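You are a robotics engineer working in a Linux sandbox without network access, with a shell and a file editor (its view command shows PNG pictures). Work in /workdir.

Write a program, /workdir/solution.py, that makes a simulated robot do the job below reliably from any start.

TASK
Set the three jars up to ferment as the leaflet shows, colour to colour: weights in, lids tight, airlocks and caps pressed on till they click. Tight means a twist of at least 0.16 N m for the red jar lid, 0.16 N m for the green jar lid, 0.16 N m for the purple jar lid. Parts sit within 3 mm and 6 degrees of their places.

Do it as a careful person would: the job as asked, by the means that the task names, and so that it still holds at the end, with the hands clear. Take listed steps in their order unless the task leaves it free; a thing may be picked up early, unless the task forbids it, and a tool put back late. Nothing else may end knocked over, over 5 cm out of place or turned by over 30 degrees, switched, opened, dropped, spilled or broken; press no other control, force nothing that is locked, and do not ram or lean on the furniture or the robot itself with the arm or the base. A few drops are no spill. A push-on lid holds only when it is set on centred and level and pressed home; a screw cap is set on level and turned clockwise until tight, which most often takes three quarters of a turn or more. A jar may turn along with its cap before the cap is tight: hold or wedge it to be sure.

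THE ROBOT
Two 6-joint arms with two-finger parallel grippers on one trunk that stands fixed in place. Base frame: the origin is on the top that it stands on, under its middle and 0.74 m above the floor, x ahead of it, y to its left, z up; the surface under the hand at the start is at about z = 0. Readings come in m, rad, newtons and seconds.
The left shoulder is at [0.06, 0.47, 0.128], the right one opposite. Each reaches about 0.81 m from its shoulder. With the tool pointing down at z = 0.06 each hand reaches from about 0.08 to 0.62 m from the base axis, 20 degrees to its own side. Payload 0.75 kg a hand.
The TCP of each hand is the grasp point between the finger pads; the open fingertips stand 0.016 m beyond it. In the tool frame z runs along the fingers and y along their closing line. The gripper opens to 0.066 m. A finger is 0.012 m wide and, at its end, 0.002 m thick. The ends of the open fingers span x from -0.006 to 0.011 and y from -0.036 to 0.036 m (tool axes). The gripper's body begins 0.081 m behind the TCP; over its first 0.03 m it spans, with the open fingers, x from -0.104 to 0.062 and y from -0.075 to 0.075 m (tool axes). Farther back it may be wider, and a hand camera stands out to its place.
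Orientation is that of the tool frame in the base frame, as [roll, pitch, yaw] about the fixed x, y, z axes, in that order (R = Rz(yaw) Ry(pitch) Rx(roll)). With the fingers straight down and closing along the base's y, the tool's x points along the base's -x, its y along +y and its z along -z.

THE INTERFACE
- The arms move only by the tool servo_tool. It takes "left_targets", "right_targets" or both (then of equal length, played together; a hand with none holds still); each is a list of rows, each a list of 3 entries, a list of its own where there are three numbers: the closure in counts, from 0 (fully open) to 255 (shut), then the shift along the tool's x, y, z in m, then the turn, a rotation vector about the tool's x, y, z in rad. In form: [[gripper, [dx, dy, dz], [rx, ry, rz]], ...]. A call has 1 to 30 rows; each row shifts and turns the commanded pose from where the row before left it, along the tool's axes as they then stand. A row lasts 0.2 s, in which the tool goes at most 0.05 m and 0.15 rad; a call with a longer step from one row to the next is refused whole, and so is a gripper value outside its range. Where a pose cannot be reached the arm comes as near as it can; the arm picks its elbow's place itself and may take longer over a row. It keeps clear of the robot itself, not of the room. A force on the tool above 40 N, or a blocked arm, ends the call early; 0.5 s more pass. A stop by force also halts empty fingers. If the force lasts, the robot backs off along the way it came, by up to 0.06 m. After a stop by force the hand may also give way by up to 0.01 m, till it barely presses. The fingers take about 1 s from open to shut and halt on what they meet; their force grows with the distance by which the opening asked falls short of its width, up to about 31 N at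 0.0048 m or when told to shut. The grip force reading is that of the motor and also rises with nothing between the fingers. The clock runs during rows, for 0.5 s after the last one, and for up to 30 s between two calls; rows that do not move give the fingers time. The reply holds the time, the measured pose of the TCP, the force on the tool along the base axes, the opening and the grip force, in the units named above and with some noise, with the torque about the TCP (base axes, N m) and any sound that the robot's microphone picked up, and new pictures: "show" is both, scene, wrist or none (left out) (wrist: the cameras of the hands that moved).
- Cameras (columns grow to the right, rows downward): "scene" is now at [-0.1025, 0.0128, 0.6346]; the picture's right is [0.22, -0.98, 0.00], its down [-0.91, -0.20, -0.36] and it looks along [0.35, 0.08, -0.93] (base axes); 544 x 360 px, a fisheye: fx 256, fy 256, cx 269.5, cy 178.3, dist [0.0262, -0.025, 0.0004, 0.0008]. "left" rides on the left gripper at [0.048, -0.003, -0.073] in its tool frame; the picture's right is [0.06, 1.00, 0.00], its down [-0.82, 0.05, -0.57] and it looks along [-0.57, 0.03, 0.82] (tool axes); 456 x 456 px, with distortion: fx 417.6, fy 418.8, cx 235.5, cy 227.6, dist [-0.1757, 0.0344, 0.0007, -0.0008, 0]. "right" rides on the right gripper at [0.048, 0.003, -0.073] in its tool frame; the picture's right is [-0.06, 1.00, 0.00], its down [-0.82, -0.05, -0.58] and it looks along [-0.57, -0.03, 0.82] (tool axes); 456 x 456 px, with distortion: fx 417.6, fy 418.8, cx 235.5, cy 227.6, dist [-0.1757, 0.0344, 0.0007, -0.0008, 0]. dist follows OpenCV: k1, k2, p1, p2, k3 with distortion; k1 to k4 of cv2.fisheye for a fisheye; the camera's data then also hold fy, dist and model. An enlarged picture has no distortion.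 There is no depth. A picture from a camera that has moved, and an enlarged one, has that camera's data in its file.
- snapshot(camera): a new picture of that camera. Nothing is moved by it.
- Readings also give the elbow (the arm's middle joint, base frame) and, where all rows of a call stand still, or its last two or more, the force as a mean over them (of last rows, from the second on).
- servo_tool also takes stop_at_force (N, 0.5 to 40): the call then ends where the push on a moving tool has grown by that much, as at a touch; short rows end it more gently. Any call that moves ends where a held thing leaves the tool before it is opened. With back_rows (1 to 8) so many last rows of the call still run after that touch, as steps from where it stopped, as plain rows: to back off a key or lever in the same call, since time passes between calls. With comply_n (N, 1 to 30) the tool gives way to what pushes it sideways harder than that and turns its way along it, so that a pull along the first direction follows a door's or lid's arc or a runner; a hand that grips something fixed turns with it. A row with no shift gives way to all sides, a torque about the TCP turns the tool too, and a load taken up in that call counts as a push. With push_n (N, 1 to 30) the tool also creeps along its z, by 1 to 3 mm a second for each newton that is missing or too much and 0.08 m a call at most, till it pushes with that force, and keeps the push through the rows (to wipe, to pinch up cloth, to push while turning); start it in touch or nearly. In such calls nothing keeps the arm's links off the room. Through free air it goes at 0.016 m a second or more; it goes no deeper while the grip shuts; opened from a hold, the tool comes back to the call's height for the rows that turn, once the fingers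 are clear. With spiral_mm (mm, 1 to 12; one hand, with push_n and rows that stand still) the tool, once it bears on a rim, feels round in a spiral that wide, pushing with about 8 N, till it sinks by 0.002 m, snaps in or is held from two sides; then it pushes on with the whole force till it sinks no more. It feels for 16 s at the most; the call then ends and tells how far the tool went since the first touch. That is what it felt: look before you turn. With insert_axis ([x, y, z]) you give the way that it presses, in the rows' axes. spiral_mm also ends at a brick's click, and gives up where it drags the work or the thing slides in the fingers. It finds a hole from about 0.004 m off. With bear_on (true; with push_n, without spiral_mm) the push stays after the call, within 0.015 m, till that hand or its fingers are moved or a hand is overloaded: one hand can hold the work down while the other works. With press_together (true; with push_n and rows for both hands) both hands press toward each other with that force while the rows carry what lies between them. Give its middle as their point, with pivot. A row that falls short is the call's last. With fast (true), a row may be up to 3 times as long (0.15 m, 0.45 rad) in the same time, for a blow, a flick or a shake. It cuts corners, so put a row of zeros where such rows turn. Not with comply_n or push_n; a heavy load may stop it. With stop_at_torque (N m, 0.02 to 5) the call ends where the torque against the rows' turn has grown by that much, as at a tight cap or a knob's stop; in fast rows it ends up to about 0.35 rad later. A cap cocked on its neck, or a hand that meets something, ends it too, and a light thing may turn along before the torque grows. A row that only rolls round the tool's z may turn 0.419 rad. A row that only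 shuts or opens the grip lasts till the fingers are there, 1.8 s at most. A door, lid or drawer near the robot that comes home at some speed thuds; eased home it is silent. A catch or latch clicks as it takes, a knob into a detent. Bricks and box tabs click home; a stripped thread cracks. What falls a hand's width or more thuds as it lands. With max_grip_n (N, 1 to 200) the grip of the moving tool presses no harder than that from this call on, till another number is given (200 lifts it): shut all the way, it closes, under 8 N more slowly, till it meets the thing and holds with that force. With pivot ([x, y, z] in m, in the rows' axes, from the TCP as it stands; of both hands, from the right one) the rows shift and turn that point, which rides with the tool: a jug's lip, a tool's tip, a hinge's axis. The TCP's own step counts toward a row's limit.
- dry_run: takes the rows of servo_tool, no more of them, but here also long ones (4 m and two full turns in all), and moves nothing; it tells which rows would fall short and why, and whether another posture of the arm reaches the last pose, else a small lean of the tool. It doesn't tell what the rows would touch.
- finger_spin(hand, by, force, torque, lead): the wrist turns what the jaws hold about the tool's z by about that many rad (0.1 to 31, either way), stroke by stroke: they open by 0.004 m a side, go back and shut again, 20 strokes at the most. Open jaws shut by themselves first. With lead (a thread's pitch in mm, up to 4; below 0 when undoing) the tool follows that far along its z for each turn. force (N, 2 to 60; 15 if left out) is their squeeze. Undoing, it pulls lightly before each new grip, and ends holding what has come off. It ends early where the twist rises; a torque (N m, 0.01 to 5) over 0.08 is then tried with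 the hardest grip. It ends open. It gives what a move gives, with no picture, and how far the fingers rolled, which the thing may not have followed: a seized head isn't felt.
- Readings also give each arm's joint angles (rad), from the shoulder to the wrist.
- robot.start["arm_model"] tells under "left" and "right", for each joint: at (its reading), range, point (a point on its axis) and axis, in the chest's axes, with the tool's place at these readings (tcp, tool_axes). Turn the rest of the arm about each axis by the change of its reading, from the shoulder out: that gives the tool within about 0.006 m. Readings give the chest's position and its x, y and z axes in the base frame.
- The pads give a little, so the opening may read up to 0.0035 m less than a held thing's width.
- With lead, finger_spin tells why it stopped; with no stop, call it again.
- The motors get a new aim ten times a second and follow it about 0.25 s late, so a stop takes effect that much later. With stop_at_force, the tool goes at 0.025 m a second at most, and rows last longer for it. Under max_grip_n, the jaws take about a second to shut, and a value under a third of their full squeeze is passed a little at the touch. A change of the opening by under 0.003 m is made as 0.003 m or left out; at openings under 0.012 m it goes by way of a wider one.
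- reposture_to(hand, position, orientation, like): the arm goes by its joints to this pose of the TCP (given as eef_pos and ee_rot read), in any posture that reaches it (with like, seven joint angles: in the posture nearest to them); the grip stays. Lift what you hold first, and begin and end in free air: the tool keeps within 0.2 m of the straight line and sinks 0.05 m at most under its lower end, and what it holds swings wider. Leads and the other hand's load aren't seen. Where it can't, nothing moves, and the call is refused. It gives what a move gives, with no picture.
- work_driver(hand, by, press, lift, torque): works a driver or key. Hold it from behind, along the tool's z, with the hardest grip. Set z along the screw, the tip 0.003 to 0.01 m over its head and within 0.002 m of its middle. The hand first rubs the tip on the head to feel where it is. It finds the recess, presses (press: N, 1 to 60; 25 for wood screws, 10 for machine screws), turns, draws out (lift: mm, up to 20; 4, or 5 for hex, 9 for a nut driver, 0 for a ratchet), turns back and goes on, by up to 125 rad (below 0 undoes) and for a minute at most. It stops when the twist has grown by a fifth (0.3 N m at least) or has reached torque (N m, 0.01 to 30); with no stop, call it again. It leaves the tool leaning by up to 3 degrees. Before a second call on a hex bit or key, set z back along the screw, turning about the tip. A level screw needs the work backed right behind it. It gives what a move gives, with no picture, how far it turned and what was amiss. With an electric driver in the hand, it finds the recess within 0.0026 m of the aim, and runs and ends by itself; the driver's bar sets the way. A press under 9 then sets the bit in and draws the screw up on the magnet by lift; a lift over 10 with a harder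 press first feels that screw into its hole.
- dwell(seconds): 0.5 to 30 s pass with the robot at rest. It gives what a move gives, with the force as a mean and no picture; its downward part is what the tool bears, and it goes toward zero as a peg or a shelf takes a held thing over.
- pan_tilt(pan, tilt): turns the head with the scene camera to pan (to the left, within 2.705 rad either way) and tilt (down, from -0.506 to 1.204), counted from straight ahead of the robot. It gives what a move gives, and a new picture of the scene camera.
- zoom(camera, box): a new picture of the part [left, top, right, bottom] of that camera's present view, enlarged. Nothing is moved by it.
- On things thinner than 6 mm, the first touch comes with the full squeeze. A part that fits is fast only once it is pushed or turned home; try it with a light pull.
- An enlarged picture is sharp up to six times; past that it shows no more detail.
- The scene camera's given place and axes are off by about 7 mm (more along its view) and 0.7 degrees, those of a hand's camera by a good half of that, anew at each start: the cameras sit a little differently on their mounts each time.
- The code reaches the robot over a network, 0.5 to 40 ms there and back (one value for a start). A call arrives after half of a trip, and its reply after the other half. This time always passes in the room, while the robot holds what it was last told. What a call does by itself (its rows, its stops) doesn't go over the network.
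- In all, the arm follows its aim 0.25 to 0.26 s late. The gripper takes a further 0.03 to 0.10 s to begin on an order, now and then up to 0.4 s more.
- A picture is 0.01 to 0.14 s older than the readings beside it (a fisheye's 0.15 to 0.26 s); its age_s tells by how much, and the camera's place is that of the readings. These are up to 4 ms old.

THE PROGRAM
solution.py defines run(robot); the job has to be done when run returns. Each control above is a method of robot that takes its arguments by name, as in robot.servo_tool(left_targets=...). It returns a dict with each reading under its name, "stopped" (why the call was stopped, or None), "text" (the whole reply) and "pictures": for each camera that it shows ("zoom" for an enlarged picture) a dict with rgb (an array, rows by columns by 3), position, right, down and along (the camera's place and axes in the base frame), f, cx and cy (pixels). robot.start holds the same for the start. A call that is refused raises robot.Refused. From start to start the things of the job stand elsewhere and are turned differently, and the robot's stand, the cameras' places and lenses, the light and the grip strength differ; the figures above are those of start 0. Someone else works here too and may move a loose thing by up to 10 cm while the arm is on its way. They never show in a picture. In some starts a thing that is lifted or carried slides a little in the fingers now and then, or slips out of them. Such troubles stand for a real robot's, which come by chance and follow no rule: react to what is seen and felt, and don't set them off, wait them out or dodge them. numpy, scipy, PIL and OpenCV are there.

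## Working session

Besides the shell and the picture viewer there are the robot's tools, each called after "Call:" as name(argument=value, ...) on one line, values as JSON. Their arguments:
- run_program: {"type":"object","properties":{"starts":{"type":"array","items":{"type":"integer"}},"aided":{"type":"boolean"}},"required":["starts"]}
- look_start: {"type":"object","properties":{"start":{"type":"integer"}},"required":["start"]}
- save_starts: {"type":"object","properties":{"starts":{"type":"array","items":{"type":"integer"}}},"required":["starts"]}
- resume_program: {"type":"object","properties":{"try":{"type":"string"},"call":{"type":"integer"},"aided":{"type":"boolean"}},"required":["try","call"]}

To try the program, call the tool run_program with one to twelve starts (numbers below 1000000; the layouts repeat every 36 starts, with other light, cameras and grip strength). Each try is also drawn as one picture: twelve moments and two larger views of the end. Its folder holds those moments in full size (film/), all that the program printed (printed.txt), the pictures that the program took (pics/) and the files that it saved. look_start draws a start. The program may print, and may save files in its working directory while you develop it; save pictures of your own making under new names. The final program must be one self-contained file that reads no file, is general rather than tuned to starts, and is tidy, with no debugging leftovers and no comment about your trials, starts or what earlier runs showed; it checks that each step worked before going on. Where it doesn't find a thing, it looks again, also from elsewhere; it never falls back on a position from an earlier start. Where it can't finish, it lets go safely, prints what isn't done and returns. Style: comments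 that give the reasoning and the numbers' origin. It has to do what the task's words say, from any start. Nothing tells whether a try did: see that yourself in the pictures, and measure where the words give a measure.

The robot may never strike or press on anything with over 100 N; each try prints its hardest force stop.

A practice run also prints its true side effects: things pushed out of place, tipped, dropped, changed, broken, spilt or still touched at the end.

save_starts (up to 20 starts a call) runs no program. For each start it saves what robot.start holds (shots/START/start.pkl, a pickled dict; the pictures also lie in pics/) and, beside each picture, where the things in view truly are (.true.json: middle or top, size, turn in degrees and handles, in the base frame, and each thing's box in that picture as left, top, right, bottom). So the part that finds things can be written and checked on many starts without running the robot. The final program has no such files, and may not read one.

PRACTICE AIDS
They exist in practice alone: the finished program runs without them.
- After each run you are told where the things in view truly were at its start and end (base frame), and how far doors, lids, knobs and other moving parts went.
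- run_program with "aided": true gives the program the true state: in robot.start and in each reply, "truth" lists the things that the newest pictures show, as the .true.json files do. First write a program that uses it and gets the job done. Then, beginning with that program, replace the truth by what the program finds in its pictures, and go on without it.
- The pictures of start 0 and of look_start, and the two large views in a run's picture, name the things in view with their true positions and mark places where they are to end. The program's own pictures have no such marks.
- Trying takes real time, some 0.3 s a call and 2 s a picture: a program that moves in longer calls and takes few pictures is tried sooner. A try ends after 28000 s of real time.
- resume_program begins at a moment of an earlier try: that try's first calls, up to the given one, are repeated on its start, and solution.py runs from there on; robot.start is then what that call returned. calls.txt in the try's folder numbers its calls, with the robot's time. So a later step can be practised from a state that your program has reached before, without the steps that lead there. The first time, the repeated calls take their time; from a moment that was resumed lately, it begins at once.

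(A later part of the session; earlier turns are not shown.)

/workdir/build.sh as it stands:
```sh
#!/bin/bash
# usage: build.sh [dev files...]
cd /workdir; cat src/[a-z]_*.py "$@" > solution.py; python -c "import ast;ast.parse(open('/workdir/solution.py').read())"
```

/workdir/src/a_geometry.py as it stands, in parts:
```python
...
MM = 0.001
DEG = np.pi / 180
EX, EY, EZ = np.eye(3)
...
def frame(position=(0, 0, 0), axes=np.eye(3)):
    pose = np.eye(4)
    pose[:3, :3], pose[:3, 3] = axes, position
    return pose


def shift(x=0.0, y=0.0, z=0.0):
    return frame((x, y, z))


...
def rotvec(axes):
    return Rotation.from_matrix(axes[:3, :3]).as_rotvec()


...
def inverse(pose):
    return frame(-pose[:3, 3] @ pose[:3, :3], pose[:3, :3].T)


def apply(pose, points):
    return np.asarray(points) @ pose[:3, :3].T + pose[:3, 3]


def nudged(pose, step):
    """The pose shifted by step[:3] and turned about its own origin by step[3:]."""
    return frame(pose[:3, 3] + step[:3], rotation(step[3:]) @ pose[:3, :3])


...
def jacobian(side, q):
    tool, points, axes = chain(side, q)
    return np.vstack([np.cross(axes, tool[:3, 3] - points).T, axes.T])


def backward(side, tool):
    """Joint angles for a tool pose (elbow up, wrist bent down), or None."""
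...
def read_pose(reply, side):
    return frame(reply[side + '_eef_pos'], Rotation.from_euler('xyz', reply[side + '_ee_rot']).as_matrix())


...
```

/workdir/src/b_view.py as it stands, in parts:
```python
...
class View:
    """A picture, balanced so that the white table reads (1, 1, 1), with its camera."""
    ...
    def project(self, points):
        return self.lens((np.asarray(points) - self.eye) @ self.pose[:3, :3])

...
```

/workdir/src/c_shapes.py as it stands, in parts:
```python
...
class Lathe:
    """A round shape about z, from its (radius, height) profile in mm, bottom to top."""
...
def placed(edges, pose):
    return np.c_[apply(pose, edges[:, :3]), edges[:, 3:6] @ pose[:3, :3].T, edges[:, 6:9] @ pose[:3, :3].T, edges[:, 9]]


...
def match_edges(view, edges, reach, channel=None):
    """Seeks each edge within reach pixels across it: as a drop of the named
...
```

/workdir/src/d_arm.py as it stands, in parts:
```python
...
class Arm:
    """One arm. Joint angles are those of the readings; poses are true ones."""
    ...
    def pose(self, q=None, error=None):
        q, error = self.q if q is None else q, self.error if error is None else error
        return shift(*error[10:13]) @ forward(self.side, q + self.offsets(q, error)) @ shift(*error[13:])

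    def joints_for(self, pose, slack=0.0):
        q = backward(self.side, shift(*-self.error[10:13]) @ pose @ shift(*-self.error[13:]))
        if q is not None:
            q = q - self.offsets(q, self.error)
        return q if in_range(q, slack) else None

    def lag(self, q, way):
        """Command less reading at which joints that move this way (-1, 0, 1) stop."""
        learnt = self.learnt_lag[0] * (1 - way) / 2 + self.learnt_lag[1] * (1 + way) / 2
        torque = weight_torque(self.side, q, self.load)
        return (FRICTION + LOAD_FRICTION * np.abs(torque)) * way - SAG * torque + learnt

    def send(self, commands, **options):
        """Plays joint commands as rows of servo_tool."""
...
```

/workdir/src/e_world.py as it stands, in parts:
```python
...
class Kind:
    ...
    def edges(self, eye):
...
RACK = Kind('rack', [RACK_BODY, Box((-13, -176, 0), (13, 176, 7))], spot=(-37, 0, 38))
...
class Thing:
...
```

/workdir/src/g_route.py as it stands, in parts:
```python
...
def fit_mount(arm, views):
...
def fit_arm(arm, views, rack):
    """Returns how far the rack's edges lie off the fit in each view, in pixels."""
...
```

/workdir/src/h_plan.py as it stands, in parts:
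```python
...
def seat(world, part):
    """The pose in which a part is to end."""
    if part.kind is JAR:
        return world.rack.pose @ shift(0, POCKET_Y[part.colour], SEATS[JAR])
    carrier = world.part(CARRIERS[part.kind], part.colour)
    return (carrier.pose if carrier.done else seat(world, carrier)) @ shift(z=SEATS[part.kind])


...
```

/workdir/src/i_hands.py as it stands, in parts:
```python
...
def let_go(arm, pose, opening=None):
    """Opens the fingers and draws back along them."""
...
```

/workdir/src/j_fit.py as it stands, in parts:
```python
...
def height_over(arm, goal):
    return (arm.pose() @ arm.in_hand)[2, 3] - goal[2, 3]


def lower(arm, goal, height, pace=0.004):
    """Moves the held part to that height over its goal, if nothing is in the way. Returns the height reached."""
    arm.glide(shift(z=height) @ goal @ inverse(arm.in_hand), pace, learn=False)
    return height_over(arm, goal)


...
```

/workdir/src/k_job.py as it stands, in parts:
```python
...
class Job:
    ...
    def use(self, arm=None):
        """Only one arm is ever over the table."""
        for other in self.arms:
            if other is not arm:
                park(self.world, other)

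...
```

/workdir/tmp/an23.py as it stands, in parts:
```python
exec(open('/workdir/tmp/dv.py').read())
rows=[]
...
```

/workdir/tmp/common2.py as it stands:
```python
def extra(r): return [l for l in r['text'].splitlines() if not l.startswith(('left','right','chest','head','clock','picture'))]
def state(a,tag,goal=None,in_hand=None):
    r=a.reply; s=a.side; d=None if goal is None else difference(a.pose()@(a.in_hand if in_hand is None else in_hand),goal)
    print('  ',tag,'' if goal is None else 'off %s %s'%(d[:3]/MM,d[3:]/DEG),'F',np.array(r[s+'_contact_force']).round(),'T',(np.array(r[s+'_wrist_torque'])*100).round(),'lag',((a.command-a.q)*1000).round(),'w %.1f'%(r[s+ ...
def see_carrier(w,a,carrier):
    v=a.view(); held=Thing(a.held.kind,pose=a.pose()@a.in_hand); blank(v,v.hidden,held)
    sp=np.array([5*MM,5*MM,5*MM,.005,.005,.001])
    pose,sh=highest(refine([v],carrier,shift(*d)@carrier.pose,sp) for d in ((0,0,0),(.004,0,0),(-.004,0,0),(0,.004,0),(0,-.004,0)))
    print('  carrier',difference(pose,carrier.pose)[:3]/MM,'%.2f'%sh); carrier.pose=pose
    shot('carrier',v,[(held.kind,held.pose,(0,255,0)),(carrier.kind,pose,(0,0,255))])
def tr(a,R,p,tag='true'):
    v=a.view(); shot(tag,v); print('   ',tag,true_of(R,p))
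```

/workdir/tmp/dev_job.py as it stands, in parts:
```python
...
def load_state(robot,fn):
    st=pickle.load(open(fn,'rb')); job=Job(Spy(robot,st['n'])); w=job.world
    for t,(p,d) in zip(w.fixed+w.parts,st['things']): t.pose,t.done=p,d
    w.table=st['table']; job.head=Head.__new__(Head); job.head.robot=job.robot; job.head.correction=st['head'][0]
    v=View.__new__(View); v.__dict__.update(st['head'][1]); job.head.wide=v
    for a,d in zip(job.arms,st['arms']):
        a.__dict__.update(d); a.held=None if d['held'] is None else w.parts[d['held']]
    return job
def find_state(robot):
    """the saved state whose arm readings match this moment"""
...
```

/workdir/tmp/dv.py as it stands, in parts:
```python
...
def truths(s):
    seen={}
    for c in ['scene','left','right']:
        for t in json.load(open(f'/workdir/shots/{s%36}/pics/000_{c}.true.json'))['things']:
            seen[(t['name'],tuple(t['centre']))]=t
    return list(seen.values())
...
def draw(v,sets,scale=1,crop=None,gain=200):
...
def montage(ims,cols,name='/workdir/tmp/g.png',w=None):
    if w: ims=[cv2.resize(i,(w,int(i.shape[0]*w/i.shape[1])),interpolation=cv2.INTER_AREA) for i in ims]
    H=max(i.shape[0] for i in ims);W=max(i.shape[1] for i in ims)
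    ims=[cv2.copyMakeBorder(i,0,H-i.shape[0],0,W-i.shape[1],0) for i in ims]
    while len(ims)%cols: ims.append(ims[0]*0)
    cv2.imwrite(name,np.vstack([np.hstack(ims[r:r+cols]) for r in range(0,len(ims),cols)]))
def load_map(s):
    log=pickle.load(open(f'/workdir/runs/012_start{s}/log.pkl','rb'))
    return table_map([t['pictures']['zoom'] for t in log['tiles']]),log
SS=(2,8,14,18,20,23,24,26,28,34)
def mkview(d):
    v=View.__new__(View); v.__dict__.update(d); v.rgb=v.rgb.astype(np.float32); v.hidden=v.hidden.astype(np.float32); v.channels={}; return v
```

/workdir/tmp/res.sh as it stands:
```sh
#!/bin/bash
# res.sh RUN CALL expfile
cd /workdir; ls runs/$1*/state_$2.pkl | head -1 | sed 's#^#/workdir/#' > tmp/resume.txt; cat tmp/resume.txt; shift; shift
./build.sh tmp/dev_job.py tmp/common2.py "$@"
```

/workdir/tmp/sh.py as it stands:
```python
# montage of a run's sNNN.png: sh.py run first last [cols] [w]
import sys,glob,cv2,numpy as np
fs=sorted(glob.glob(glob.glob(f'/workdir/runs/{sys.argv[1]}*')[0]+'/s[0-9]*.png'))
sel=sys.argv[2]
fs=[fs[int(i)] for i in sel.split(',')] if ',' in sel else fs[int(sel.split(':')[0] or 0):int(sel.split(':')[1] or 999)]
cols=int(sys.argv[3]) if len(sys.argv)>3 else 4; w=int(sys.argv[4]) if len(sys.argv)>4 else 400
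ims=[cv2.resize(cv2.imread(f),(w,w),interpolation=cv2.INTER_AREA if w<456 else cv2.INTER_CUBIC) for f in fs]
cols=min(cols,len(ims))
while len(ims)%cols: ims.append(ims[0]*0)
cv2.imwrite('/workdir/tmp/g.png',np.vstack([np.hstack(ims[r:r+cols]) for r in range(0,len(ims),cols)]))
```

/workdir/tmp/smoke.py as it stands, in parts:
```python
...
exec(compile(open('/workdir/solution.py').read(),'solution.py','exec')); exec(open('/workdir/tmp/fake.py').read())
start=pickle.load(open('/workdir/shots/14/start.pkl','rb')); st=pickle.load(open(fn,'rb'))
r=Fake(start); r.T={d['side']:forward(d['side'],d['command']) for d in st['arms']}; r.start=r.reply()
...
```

Call:
resume_program(try="027_start14", call=365, aided=true)

```text
start 14: the program ran to its end; ended at 763 s after 42 calls; force stops 0; side effects: none; picture: runs/028_start14/film.png
truly, at the start (base frame, m): jar of peppers middle [0.171, 0.065, 0.055], turned -3.0 degrees; glass weight middle [0.428, 0.072, 0.012], turned 10.0 degrees; jar of pickles middle [0.552, 0.387, 0.055], turned -95.0 degrees; glass weight middle [0.418, 0.26, 0.012], turned -151.0 degrees; jar of beets middle [0.313, 0.256, 0.055], turned 143.0 degrees; glass weight middle [0.177, 0.322, 0.012], turned -168.0 degrees; red jar lid middle [0.157, -0.324, 0.011], turned 60.0 degrees; red airlock middle [0.276, -0.468, 0.016], turned -132.0 degrees; red airlock cap middle [0.25, 0.047, 0.007], turned 94.0 degrees; green jar lid middle [0.216, -0.113, 0.011], turned -167.0 degrees; green airlock middle [0.448, -0.181, 0.016], turned 141.0 degrees; green airlock cap middle [0.296, -0.211, 0.007], turned -105.0 degrees; purple jar lid middle [0.32, -0.321, 0.011], turned -77.0 degrees; purple airlock middle [0.498,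 -0.304, 0.016], turned -14.0 degrees; purple airlock cap middle [0.235, -0.247, 0.007], turned 81.0 degrees; leaflet middle [0.632, 0.106, 0.133], turned -82.0 degrees
truly, at the end (base frame, m): jar of peppers middle [0.35, 0.105, 0.065], turned -1.0 degrees; jar of pickles middle [0.35, 0.0, 0.065], turned -2.0 degrees; glass weight middle [0.351, 0.001, 0.106], turned -169.0 degrees; jar of beets middle [0.35, -0.105, 0.065], turned -1.0 degrees; red jar lid middle [0.35, 0.105, 0.123], turned -143.0 degrees; red airlock middle [0.276, -0.468, 0.016], turned -132.0 degrees; red airlock cap middle [0.25, 0.047, 0.007], turned 94.0 degrees; green jar lid middle [0.35, 0.0, 0.118], turned -80.0 degrees; green airlock middle [0.448, -0.181, 0.016], turned 141.0 degrees; green airlock cap middle [0.296, -0.211, 0.007], turned -105.0 degrees; purple jar lid middle [0.35, -0.105, 0.118], turned 170.0 degrees; purple airlock middle [0.35, -0.105, 0.16], turned -36.0 degrees; purple airlock cap middle [0.35, -0.105, 0.198], turned 37.0 degrees; airlock block middle [0.42, -0.325, 0.011], turned -90.0 degrees; leaflet middle [0.632, 0.106, 0.133], turned -82.0 degrees
] [0.4 2.8 0. ]
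   hover off [-0.7 -1.  22.1] [-0.1  0.1  0.1] F [14. 17.  8.] T [-19.  10.  -2.] lag [  3. -41.  -4.  -4.   2.   5.] w 37.3 
[52.8 22.9 58.1 -5.3 98.9 67.2]
    true (array([ 350., -108.,  218.]), 36.0, 1)
(array([ 350., -105.,  160.]), -36.0, 0)
  carrier [-1.3  1.   1.8] 0.81
   hover off [ 0.   0.1 18.4] [-0.1  0.   0.1] F [-1. -1. -7.] T [ 14. -26.  -3.] lag [ -4. -44. -14.   2.   1.  -1.] w 37.3 
    true (array([ 348., -106.,  216.]), 36.0, 1)
  carrier [ 0.3 -0.2  0.1] 0.82
   hover off [-0.2  0.2 19. ] [-0.  -0.1 -0. ] F [-0.  0. -8.] T [ 20. -22.  -1.] lag [ -4. -43. -13.   3.   0.  -1.] w 37.3 
    true (array([ 349., -106.,  217.]), 36.0, 1)
== aligned call 387 t=739.9
   h12 off [-0.2 -0.7 15. ] [ 0.1 -0.1 -0.1] F [13. 18.  9.] T [-30.  18.  -5.] lag [ -3. -39.  -4.   0.   0.  -3.] w 37.3 
    true (array([ 348., -107.,  212.]), 36.0, 1)
   h8 off [-0.1  0.2  9.6] [ 0.2 -0.  -0. ] F [3. 6. 8.] T [-27.  10.  -6.] lag [ 0. -3. -5. -2.  4. -2.] w 37.3 
    true (array([ 349., -106.,  206.]), 36.0, 1)
   h4 off [ 0.3 -0.   5.6] [ 0.1 -0.  -0.1] F [ 9. 13.  8.] T [-18.  30.  -1.] lag [  1. -24.  -2.  -3.   2.   0.] w 37.3 
    true (array([ 349., -106.,  202.]), 36.0, 1)
   h0 off [ 0.2 -0.1  2.8] [ 0.2 -0.1 -0.1] F [15. 18.  6.] T [-25.  22.  -2.] lag [  4. -42.   0.  -3.  -1.  -0.] w 37.3 
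    true (array([ 349., -106.,  200.]), 36.0, 1)
per N [0.  1.8 1.3 0.2 0.  0. ] [-0.1 -0.  -1.2 -2.4  2.   0. ]
   F4 off [-0.6 -0.5  2.4] [ 0.3 -0.2  0.1] F [9. 9. 3.] T [-1. -8. -4.] lag [  3. -28.  -6.  -2.   7.   2.] w 37.3 
   F8 off [-1.2 -0.6  2.2] [ 0.2 -0.2  0.1] F [10. 12.  9.] T [-13.   7.   2.] lag [  2. -20.  -3.  -1.   7.   1.] w 37.3 
   F12 off [-2.1 -1.8  2.5] [0.  0.  0.1] F [-1. -3.  2.] T [ 40. -13.   8.] lag [  2. -12.   1.  -0.   2.   1.] w 37.3 
   F16 off [-1.8 -0.9  2.3] [ 0.2 -0.1  0.1] F [11. 14. 18.] T [-6. 33.  2.] lag [ 1. -4.  4.  0.  8.  1.] w 37.3 
   F20 off [-1.6 -1.1  2.2] [ 0.2 -0.1 -0. ] F [11. 12. 20.] T [19. 31.  3.] lag [ 2.  3.  9.  1.  8. -0.] w 37.3 
   F24 off [-1.8 -1.1  2.1] [ 0.2 -0.1 -0. ] F [ 7.  7. 19.] T [43. 19.  5.] lag [ 2. 11. 14.  2.  9. -0.] w 37.3 
   F28 off [-2.2 -1.1  2.1] [ 0.3 -0.   0.1] F [ 6.  6. 21.] T [38. 15.  8.] lag [ 2. 18. 18.  1.  8.  1.] w 37.3 
    true (array([ 347., -107.,  198.]), 37.0, 1)
   relaxed off [-2.1 -1.   1.4] [ 0.1 -0.  -0. ] F [ -3.  -4. -11.] T [ 34. -32.   0.] lag [  1. -33. -18.  -3.   8.  -1.] w 37.3 
    true (array([ 350., -105.,  198.]), 37.0, 0)
```

```bash
cd /workdir && grep -c heard runs/028_start14/printed.txt; cat > tmp/exp9.py <<'EOF'
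GIVE=np.array([23,3.8,4.4,13,27,60])*1e-3
def experiment(robot):
    job=load_state(robot,find_state(robot)); w=job.world; R=job.robot
    a=job.arms[1]; p=a.held; cur=a.pose()@a.in_hand
    goal=frame(seat(w,p)[:3,3],nudged(cur,np.r_[0,0,0,np.cross(cur[:3,2],EZ)])[:3,:3])
    for h in (12,6,0):
        lower(a,goal,h*MM,0.003); state(a,f'h{h}',goal)
    for F in (0,4,8,12,16,20,24,28,32):
        q=a.joints_for(shift(z=height_over(a,goal))@goal@inverse(a.in_hand))
        J=jacobian(a.side,q); arm_=(a.pose()@a.in_hand)[:3,3]-a.pose()[:3,3]
        tq=J.T@np.r_[-EZ,np.cross(arm_,-EZ)]
        c=q+a.lag(q,np.clip(tq/0.05,-1,1))+GIVE*tq*F
        try: a.send([(a.command+c)/2,c,c,c])
        except Stopped: state(a,'stop',goal); break
        state(a,f'F{F}',goal)
        if F%8==0: tr(a,R,p)
        if extra(a.reply): break
    tr(a,R,p)
    a.send(list(np.linspace(a.command,q+a.lag(q,np.zeros(6)),4))); state(a,'relaxed',goal)
    let_go(a,goal); tr(a,R,p); p.done=True
EOF
tmp/res.sh 028 387 tmp/exp9.py
```

```text
0
/workdir/runs/028_start14/state_387.pkl
```

Call:
resume_program(try="028_start14", call=387, aided=true)

```text
start 14: the program ran to its end; ended at 761 s after 18 calls; force stops 1, the hardest at 40 N; side effects: none; picture: runs/029_start14/film.png
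truly, at the start (base frame, m): jar of peppers middle [0.171, 0.065, 0.055], turned -3.0 degrees; glass weight middle [0.428, 0.072, 0.012], turned 10.0 degrees; jar of pickles middle [0.552, 0.387, 0.055], turned -95.0 degrees; glass weight middle [0.418, 0.26, 0.012], turned -151.0 degrees; jar of beets middle [0.313, 0.256, 0.055], turned 143.0 degrees; glass weight middle [0.177, 0.322, 0.012], turned -168.0 degrees; red jar lid middle [0.157, -0.324, 0.011], turned 60.0 degrees; red airlock middle [0.276, -0.468, 0.016], turned -132.0 degrees; red airlock cap middle [0.25, 0.047, 0.007], turned 94.0 degrees; green jar lid middle [0.216, -0.113, 0.011], turned -167.0 degrees; green airlock middle [0.448, -0.181, 0.016], turned 141.0 degrees; green airlock cap middle [0.296, -0.211, 0.007], turned -105.0 degrees; purple jar lid middle [0.32, -0.321, 0.011], turned -77.0 degrees; purple airlock middle [0.498, -0.304, 0.016], turned -14.0 degrees; purple airlock cap middle [0.235, -0.247, 0.007], turned 81.0 degrees; leaflet middle [0.632, 0.106, 0.133], turned -82.0 degrees
truly, at the end (base frame, m): jar of peppers middle [0.35, 0.105, 0.065], turned -1.0 degrees; jar of pickles middle [0.35, 0.0, 0.065], turned -2.0 degrees; glass weight middle [0.351, 0.001, 0.106], turned -169.0 degrees; jar of beets middle [0.35, -0.105, 0.065], turned -1.0 degrees; red jar lid middle [0.35, 0.105, 0.123], turned -143.0 degrees; red airlock middle [0.276, -0.468, 0.016], turned -132.0 degrees; red airlock cap middle [0.25, 0.047, 0.007], turned 94.0 degrees; green jar lid middle [0.35, 0.0, 0.118], turned -80.0 degrees; green airlock middle [0.448, -0.181, 0.016], turned 141.0 degrees; green airlock cap middle [0.296, -0.211, 0.007], turned -105.0 degrees; purple jar lid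 middle [0.35, -0.105, 0.118], turned 170.0 degrees; purple airlock middle [0.35, -0.105, 0.16], turned -36.0 degrees; purple airlock cap middle [0.35, -0.105, 0.198], turned 43.0 degrees; airlock block middle [0.42, -0.325, 0.011], turned -90.0 degrees; leaflet middle [0.632, 0.106, 0.133], turned -82.0 degrees
resume /workdir/runs/028_start14/state_387.pkl [np.float64(0.0119), np.float64(0.001)]
   h12 off [ 0.5 -0.9 15.3] [ 0.1 -0.1 -0. ] F [13. 18.  7.] T [-29.  16.  -6.] lag [ -2. -41.  -0.   0.  -2.   2.] w 36.8 
   h6 off [0.7 0.8 6.4] [ 0.3 -0.2 -0.3] F [10. 14.  7.] T [-26.  12.   0.] lag [  3. -24.  -6.  -1.   8.  -1.] w 36.8 
   h0 off [0.4 0.2 3.7] [ 0.4 -0.3  0.1] F [13. 18.  7.] T [-30.  18.  -5.] lag [  0. -38.  -3.  -3.   4.  -0.] w 36.8 
   F0 off [-0.4 -1.   2.4] [-0.1  0.1  0.1] F [-10. -13.  -6.] T [ 21. -15.   0.] lag [  0.  -3. -15.   1.   6.   3.] w 36.8 
    true (array([ 348., -107.,  199.]), 43.0, 1)
   F4 off [-0.3 -0.6  2.1] [-0.1  0.1  0.1] F [-1. -3.  5.] T [-12.  32.  -4.] lag [ 0.  3. -4.  0.  2.  4.] w 36.8 
   F8 off [0.1 0.1 1.9] [0.  0.  0.1] F [ 0.  0. 12.] T [-15.  27.   0.] lag [0. 9. 3. 1. 4. 3.] w 36.8 
    true (array([ 349., -106.,  199.]), 43.0, 1)
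   F12 off [0.6 0.5 1.8] [ 0.2 -0.   0.1] F [ 8. 10. 22.] T [-10.  32.   0.] lag [ 1. 16.  8.  0.  7.  3.] w 36.8 
   F16 off [0.7 0.6 0.9] [0.2 0.  0. ] F [ 4.  3. 22.] T [13. 39.  0.] lag [ 1. 22. 13.  1.  7.  3.] w 36.8 ['heard: snap']
    true (array([ 349., -106.,  198.]), 43.0, 1)
   F20 off [0.7 0.8 0.7] [ 0.3  0.1 -0.1] F [10. 13. 31.] T [ 8. 53.  2.] lag [ 2. 29. 22.  1.  5.  0.] w 36.8 
   stop off [1.  0.9 0.5] [ 0.3 -0.  -0.1] F [1. 0. 1.] T [-11.  34.  -4.] lag [ -0. -24. -11.   1.   3.   1.] w 36.8 ['stops so far: 1, the hardest at 40 N', 'stopped in row 3 (right hand): the force on the tool passed its limit at 40 N (the readings are from after the stop); the commanded pose is now the measured one']
    true (array([ 350., -105.,  198.]), 43.0, 0)
   relaxed off [1.  1.  0.5] [ 0.3 -0.1 -0.2] F [10. 12.  9.] T [-22.  30.  -1.] lag [  1. -25. -10.  -3.   8.  -1.] w 36.8 ['stops so far: 1, the hardest at 40 N']
    true (array([ 350., -105.,  198.]), 43.0, 0)
```

```bash
cd /workdir
cat > tmp/an24.py <<'EOF'
exec(open('/workdir/tmp/dv.py').read())
from PIL import Image
np.set_printoptions(precision=1,suppress=True,linewidth=200)
side='right'; st=pickle.load(open('runs/014_start14/state_48.pkl','rb'))
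class R: start=pickle.load(open(f'shots/14/start.pkl','rb'))
arm=Arm(R,side); rack=Thing(RACK,'rack',st['things'][0][0])
gm=inverse(read_pose(R.start,side))@View(R.start['pictures'][side]).pose
views=[]
for i,fn in enumerate(sorted(glob.glob('runs/014_start14/pics/*_right.json'))[1:9]):
    d=json.load(open(fn)); d['rgb']=np.array(Image.open(fn[:-4]+'png').convert('RGB')); v=View(d)
    v.given_mount=gm; v.q=backward(side,v.pose@inverse(gm)); v.opening=(0.066,0.04,0.055,0.025)[i%4]; views.append(v); print(d['age_s'],v.q/DEG)
fit_mount(arm,views); r=fit_arm(arm,views,rack); e=arm.error; m=arm.mount
print(side,'off',e[:6]/DEG,'sag',(e[6:10]/DEG).round(2).tolist(),e[10:]/MM,'mount',m[:3]/MM,m[3:]/DEG); print(r.round(2).tolist())
ims=[]
for v in views:
    ed=placed(RACK.edges(apply(inverse(rack.pose),v.eye)),rack.pose)
    ims.append(draw(v,[(v.project(ed[:,:3]),(0,0,255))],1))
montage(ims,4)
EOF
python tmp/an24.py
```

```text
0.029 [  49.9   27.5   58.7   -0.1   81.6 -164.5]
0.055 [  80.2   40.8   50.8  -41.6   79.5 -155.7]
0.037 [  29.7    4.4  103.    24.6   51.6 -144.8]
0.026 [ 78.5  -6.5 120.7 -40.6  64.9  12.3]
0.028 [ 42.2  46.3  36.5  30.1 120.7  20.6]
0.044 [ 56.  -14.5 126.8  29.4  32.8  66.6]
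0.036 [ 73.1  44.6  37.7 -14.   71.9 161.8]
0.028 [ 29.4  29.7  79.3  43.2  73.7 161.3]
right off [-2.  -0.5  1.1  4.9 -0.4 -1.2] sag [0.03, -0.29, -0.51, -0.16] [-14.2  -2.2  -2.6  -0.2   0.6  -1. ] mount [ 4.3  3.2 -1.5] [-0.3 -0.3 -0. ]
[0.34, 0.13, 0.3, 0.21, 0.19, 0.13, 0.2, 0.34]
```

View /workdir/tmp/g.png

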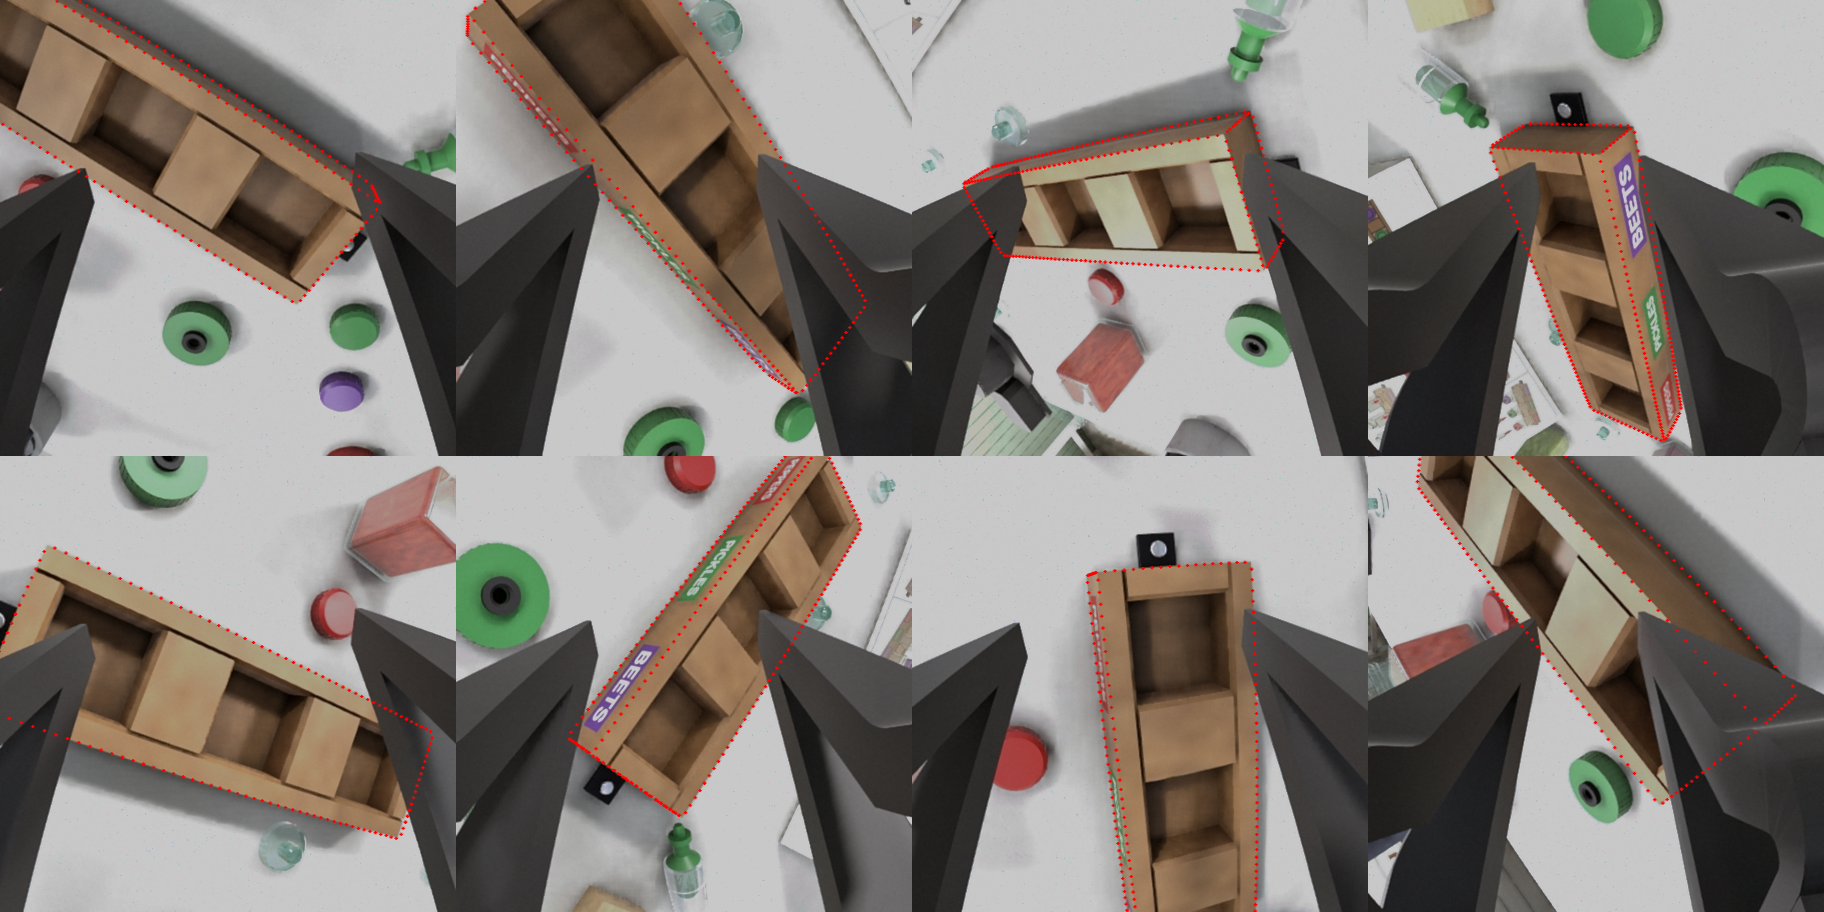

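```bash
cd /workdir && cat >> tmp/an24.py <<'EOF'
log=pickle.load(open('runs/013_start14/log.pkl','rb'))
cals={'014':(st['arms'][1]['error'],st['arms'][1]['mount'],st['things'][0][0]),'re':(e,m,st['things'][0][0]),'013':(log['right']['error'],log['right']['mount'],log['rack'])}
v13=[mkview(d) for d in log['right']['views']]
# joint fit over both sets in the 013 frame
rack13=Thing(RACK,'rack',log['rack']); arm2=Arm(R,side); allv=views+v13; fit_mount(arm2,allv); r=fit_arm(arm2,allv,rack13); print(r.round(2).tolist()); cals['both']=(arm2.error,arm2.mount,log['rack'])
e=arm2.error;m=arm2.mount
print(side,'off',e[:6]/DEG,'sag',(e[6:10]/DEG).round(2).tolist(),e[10:]/MM,'mount',m[:3]/MM,m[3:]/DEG)
for q in ([52.4,25.8,69.2,-4,88.2,-120.9],[59.4,48.6,28.8,-4.6,102.6,-101.5],[52.8,22.9,58.1,-5.3,98.9,67.2],[31.9,26.5,80,51.4,93.2,68.4]):
    for k,(e,m,rk) in cals.items():
        arm.error=e; P=inverse(rk)@arm.pose(np.array(q)*DEG); C=P@nudged(gm,m); print(k,P[:3,3]/MM,C[:3,3]/MM,rotvec(C)/DEG,np.arctan2(rk[1,0],rk[0,0])/DEG)
    print()
EOF
python tmp/an24.py | tail -23
```

```text
[0.34, 0.13, 0.3, 0.21, 0.19, 0.13, 0.2, 0.34]
[0.44, 0.17, 0.27, 0.31, 0.22, 0.11, 0.17, 0.23, 0.32, 0.13, 0.25, 0.19, 0.38, 0.22, 0.39, 0.63]
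right off [-1.5 -0.5  0.9  4.8 -0.4 -1.2] sag [0.02, -0.22, -0.39, -0.11] [-1.  -4.3 -2.1 -0.2  0.4 -0.7] mount [ 4.3  3.2 -1.2] [-0.4 -0.4 -0.1]
014 [   3.6 -106.7  148.1] [  56.  -118.1  221. ] [  95.5 -116.6  -37.1] -0.4205525701566645
re [   4.5 -105.9  147. ] [  58.1 -116.7  219.8] [  95.4 -116.1  -37.1] -0.4205525701566645
013 [   3.5 -106.1  147.5] [  56.2 -116.7  220.8] [  95.7 -116.3  -36.8] 0.0
both [   4.6 -105.8  147.3] [  58.1 -116.6  219.9] [  95.4 -116.   -37.1] 0.0

014 [  3.4  -1.7 148.6] [ 48.7 -26.  223. ] [  86.2 -129.9  -41.4] -0.4205525701566645
re [  4.4  -1.3 147.7] [ 51.1 -25.3 222.2] [  86.1 -129.3  -41.6] -0.4205525701566645
013 [  3.5  -1.2 149.2] [ 49.4 -25.1 224. ] [  86.4 -129.5  -41.3] 0.0
both [  4.5  -1.2 148.2] [ 51.1 -25.2 222.5] [  86.1 -129.3  -41.5] 0.0

014 [   4.3 -107.1  230. ] [-43.9 -87.3 304. ] [120.8  86.9  28.3] -0.4205525701566645
re [   3.6 -108.6  228.8] [-45.9 -89.5 302.9] [120.6  86.8  29.1] -0.4205525701566645
013 [   3.9 -110.5  229.3] [-45.2 -92.1 303.6] [120.9  87.   29.5] 0.0
both [   3.5 -109.   229.1] [-46.  -89.9 302.9] [120.6  86.9  29.3] 0.0

014 [   1.2 -111.6  181.3] [  31.9 -134.7  263.2] [-146.6  -57.5   14.7] -0.4205525701566645
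re [  -0.6 -111.6  181.3] [  28.8 -135.1  264.3] [-147.   -57.4   13.7] -0.4205525701566645
013 [  -1.9 -112.3  181.6] [  27.1 -136.   264.4] [-147.   -57.5   13.2] 0.0
both [  -0.8 -111.7  181.7] [  28.3 -134.9  264.6] [-147.1  -57.5   13.6] 0.0
```

```bash
cd /workdir
python tmp/sh.py 021 3:21 6 330
```

```text
(no output)
```

View /workdir/tmp/g.png

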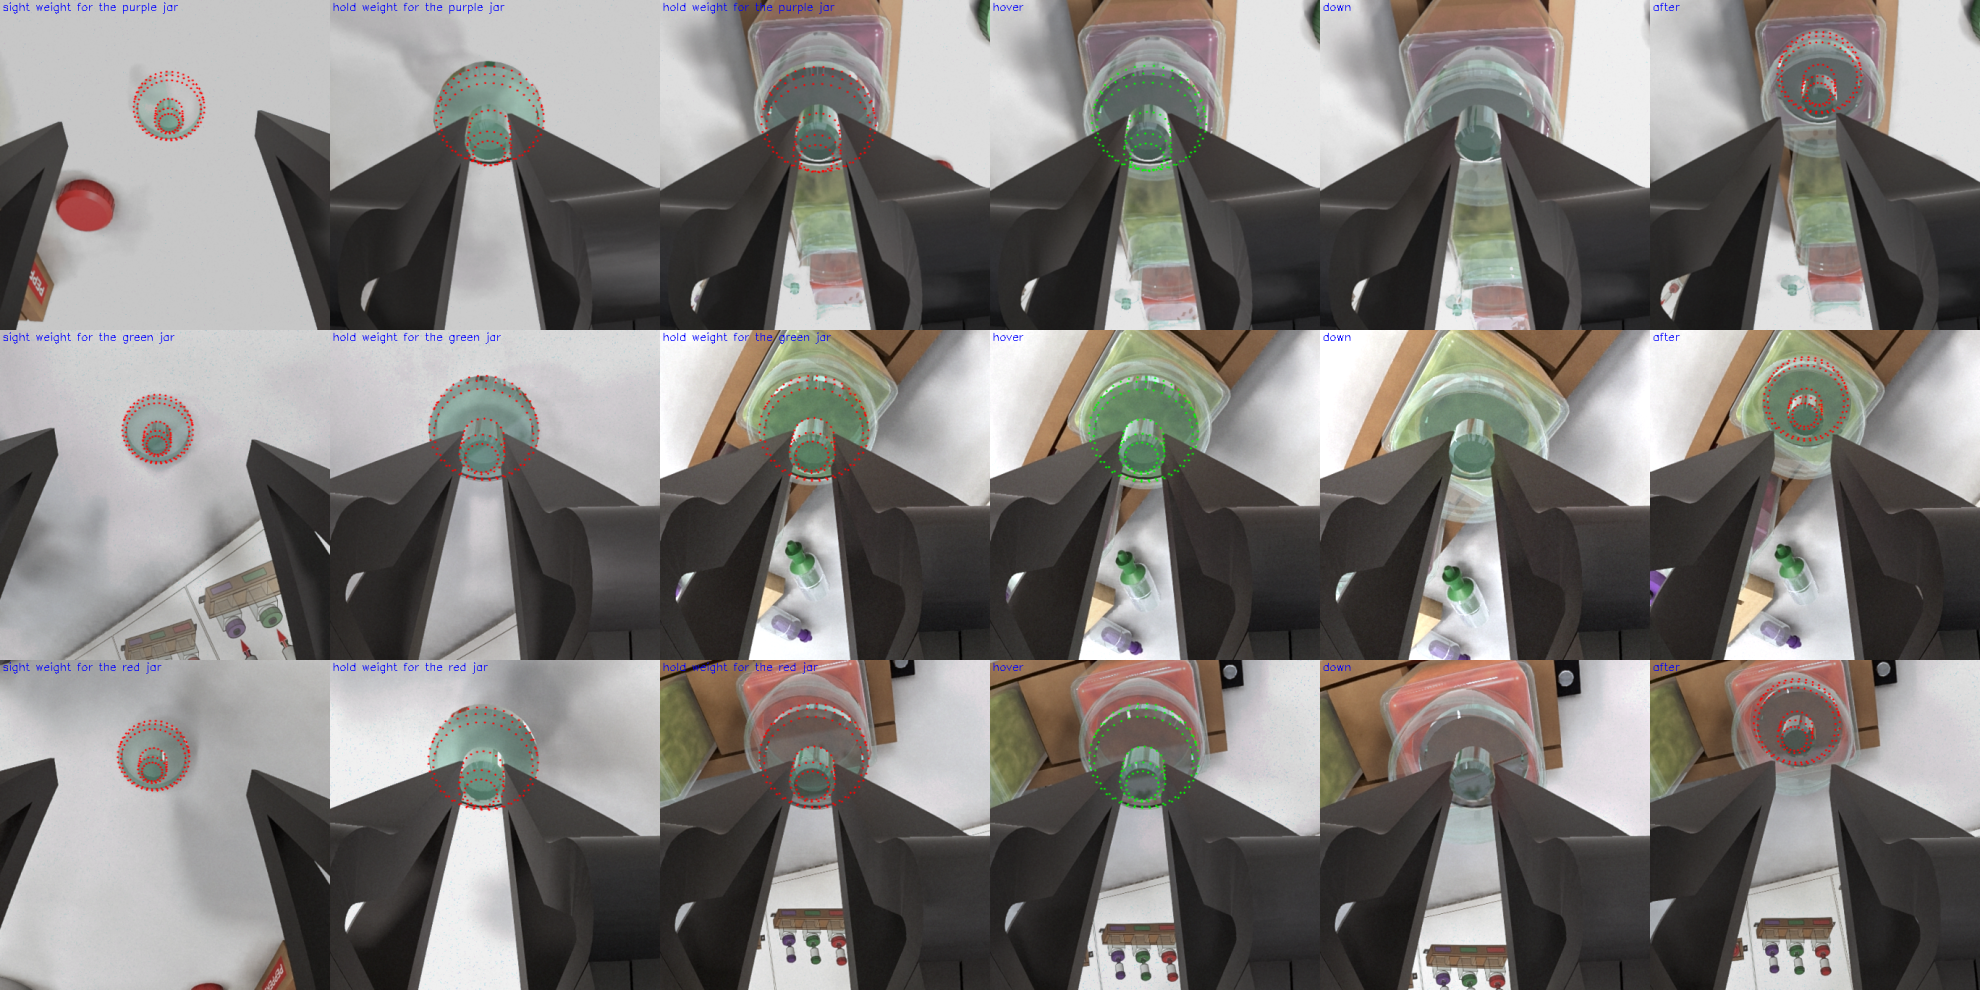

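```bash
cd /workdir && cat > tmp/an25.py <<'EOF'
exec(open('/workdir/tmp/dv.py').read())
print({t['name']:t['size'] for t in truths(14)})
ims=[]
for n in (1,4,10,16):
    tag,d,sets=pickle.load(open(f'runs/021_start14/s{n:03d}.pkl','rb')); v=mkview(d); print(tag)
    c=v.project(apply(sets[0][1],(0,0,0.012)))
    ims.append(draw(v,[],2.6,(c[0]-95,c[1]-95,c[0]+95,c[1]+95)))
montage(ims,4)
EOF
python tmp/an25.py
```

```text
{'jar of peppers': [0.056, 0.056, 0.11], 'glass weight': [0.038, 0.038, 0.024], 'jar of pickles': [0.056, 0.056, 0.11], 'jar of beets': [0.056, 0.056, 0.11], 'red jar lid': [0.055, 0.055, 0.021], 'red airlock': [0.032, 0.032, 0.081], 'red airlock cap': [0.038, 0.038, 0.014], 'green jar lid': [0.055, 0.055, 0.021], 'green airlock': [0.032, 0.032, 0.081], 'green airlock cap': [0.038, 0.038, 0.014], 'purple jar lid': [0.055, 0.055, 0.021], 'purple airlock': [0.032, 0.032, 0.081], 'purple airlock cap': [0.038, 0.038, 0.014], 'leaflet': [0.42, 0.193, 0.265]}
hold weight for the purple jar
hold weight for the purple jar
hold weight for the green jar
hold weight for the red jar
```

View /workdir/tmp/g.png

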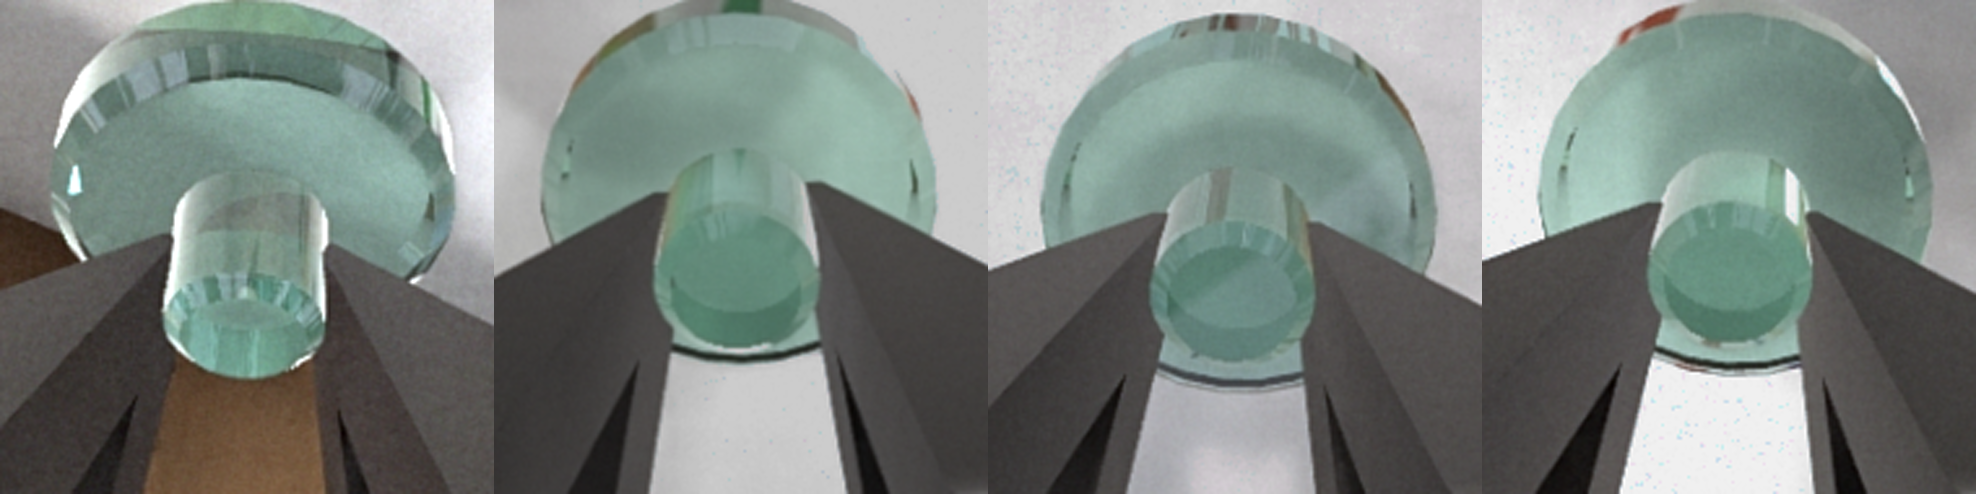

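```bash
cd /workdir && cat > tmp/an26.py <<'EOF'
exec(open('/workdir/tmp/dv.py').read())
from scipy.optimize import least_squares
def collect(name):
    out=[]
    for fn in sorted(glob.glob('runs/02[0-9]*/s[0-9]*.pkl')):
        tag,d,sets=pickle.load(open(fn,'rb'))
        if sets and sets[0][0]==name and (tag.startswith('sight') or tag.startswith('hold')): out.append((fn,tag,mkview(d),sets[0][1]))
    return out
def fit(name,make,p0,use):
    data=[x for x in collect(name) if use(x)]; print([ (x[0][5:8],x[0][-7:-4],x[1][:4]) for x in data])
    p=np.array(p0,float); poses=[x[3] for x in data]
    for it in range(6):
        shape=make(p); M=[]
        for (fn,tag,v,_),P in zip(data,poses):
            e=shape.edges(apply(inverse(P),v.eye)); f,n,s=match_edges(v,placed(e,P),[4,3,3,2,2,1.5][it]); g=s>0.03
            e=e[g]; rz=np.c_[np.hypot(e[:,0],e[:,1]),e[:,2]]
            M.append((v,e[:,:3],f[g],n[g],rz))
        prof0=shape.profile[1:-1]
        def res(x):
            prof=make(x[:len(p)]).profile[1:-1]; out=[]
            for i,(v,pt,f,n,rz) in enumerate(M):
                # move each point with the nearest profile vertex (or band)
                d=np.linalg.norm(rz[:,None]-prof0,axis=2); w=1/(d+1e-6)**2; w/=w.sum(1,keepdims=True); dd=w@(prof-prof0)
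                q=pt*np.c_[1+dd[:,:1]/rz[:,:1],1+dd[:,:1]/rz[:,:1],np.ones(len(pt))]+dd[:,1:]*EZ
                s=x[len(p)+6*i:len(p)+6*i+6]; P=nudged(poses[i],s*[MM,MM,MM,DEG,DEG,DEG])
                out.append(((v.project(apply(P,q))-f)*n).sum(1)); out.append(s/[3,3,3,1,2,1])
            out.append((x[:len(p)]-p0)/2)
            return np.concatenate(out)
        r=least_squares(res,np.r_[p,np.zeros(6*len(M))],loss='cauchy',f_scale=0.6,max_nfev=12)
        p=r.x[:len(p)]; poses=[nudged(P,r.x[len(p)+6*i:len(p)+6*i+6]*[MM,MM,MM,DEG,DEG,DEG]) for i,P in enumerate(poses)]
        print(p.round(2),np.median(np.abs(r.fun)).round(2))
    ims=[]
    for (fn,tag,v,_),P in list(zip(data,poses))[:8]:
        c=v.project(apply(P,(0,0,0.01))); e=placed(make(p).edges(apply(inverse(P),v.eye)),P); h=140 if name=='lid' else 100
        ims.append(draw(v,[(v.project(e[:,:3]),(0,0,255))],230/h,(c[0]-h,c[1]-h,c[0]+h,c[1]+h)))
    montage(ims,4)
if sys.argv[1]=='w':
    fit('weight',lambda p:Lathe((19,0),(19,p[0]),(p[1],p[2]),(p[3],p[2]),(p[3],p[4]),(p[5],24)),[7,17,9,7,22.5,5.5],lambda x:'021' in x[0] and int(x[0][-7:-4]) in(0,1,3,4,9,10,15,16))
if sys.argv[1]=='l':
    fit('lid',lambda p:Lathe((p[0],0),(p[1],p[2]),(p[3],p[2]),(p[3],p[4])),[27.7,27.5,15.2,10,20.2],lambda x:'024' in x[0] and 'red' not in x[1])
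EOF
python tmp/an26.py l; python tmp/an26.py w
```

```text
[('024', '002', 'sigh'), ('024', '003', 'hold'), ('024', '004', 'hold'), ('024', '006', 'sigh'), ('024', '007', 'hold'), ('024', '008', 'hold')]
[27.68 27.5  14.81  9.96 19.78] 0.21
[27.58 27.38 14.79  9.93 19.72] 0.2
[27.48 27.28 14.78  9.89 19.69] 0.2
[27.37 27.16 14.78  9.86 19.66] 0.17
[27.28 27.07 14.79  9.82 19.65] 0.16
[27.23 27.01 14.73  9.8  19.6 ] 0.14
[('021', '000', 'sigh'), ('021', '001', 'hold'), ('021', '003', 'sigh'), ('021', '004', 'hold'), ('021', '009', 'sigh'), ('021', '010', 'hold'), ('021', '015', 'sigh'), ('021', '016', 'hold')]
[ 6.05 17.1   8.36  6.92 21.39  5.53] 0.53
[ 6.04 17.1   8.38  6.99 20.78  5.76] 0.47
[ 6.01 17.06  8.32  7.04 20.49  5.68] 0.46
[ 6.1  17.03  8.3   7.03 20.52  5.67] 0.38
[ 6.15 17.03  8.38  7.01 20.55  5.62] 0.38
[ 6.22 17.03  8.42  7.02 20.65  5.58] 0.33
```

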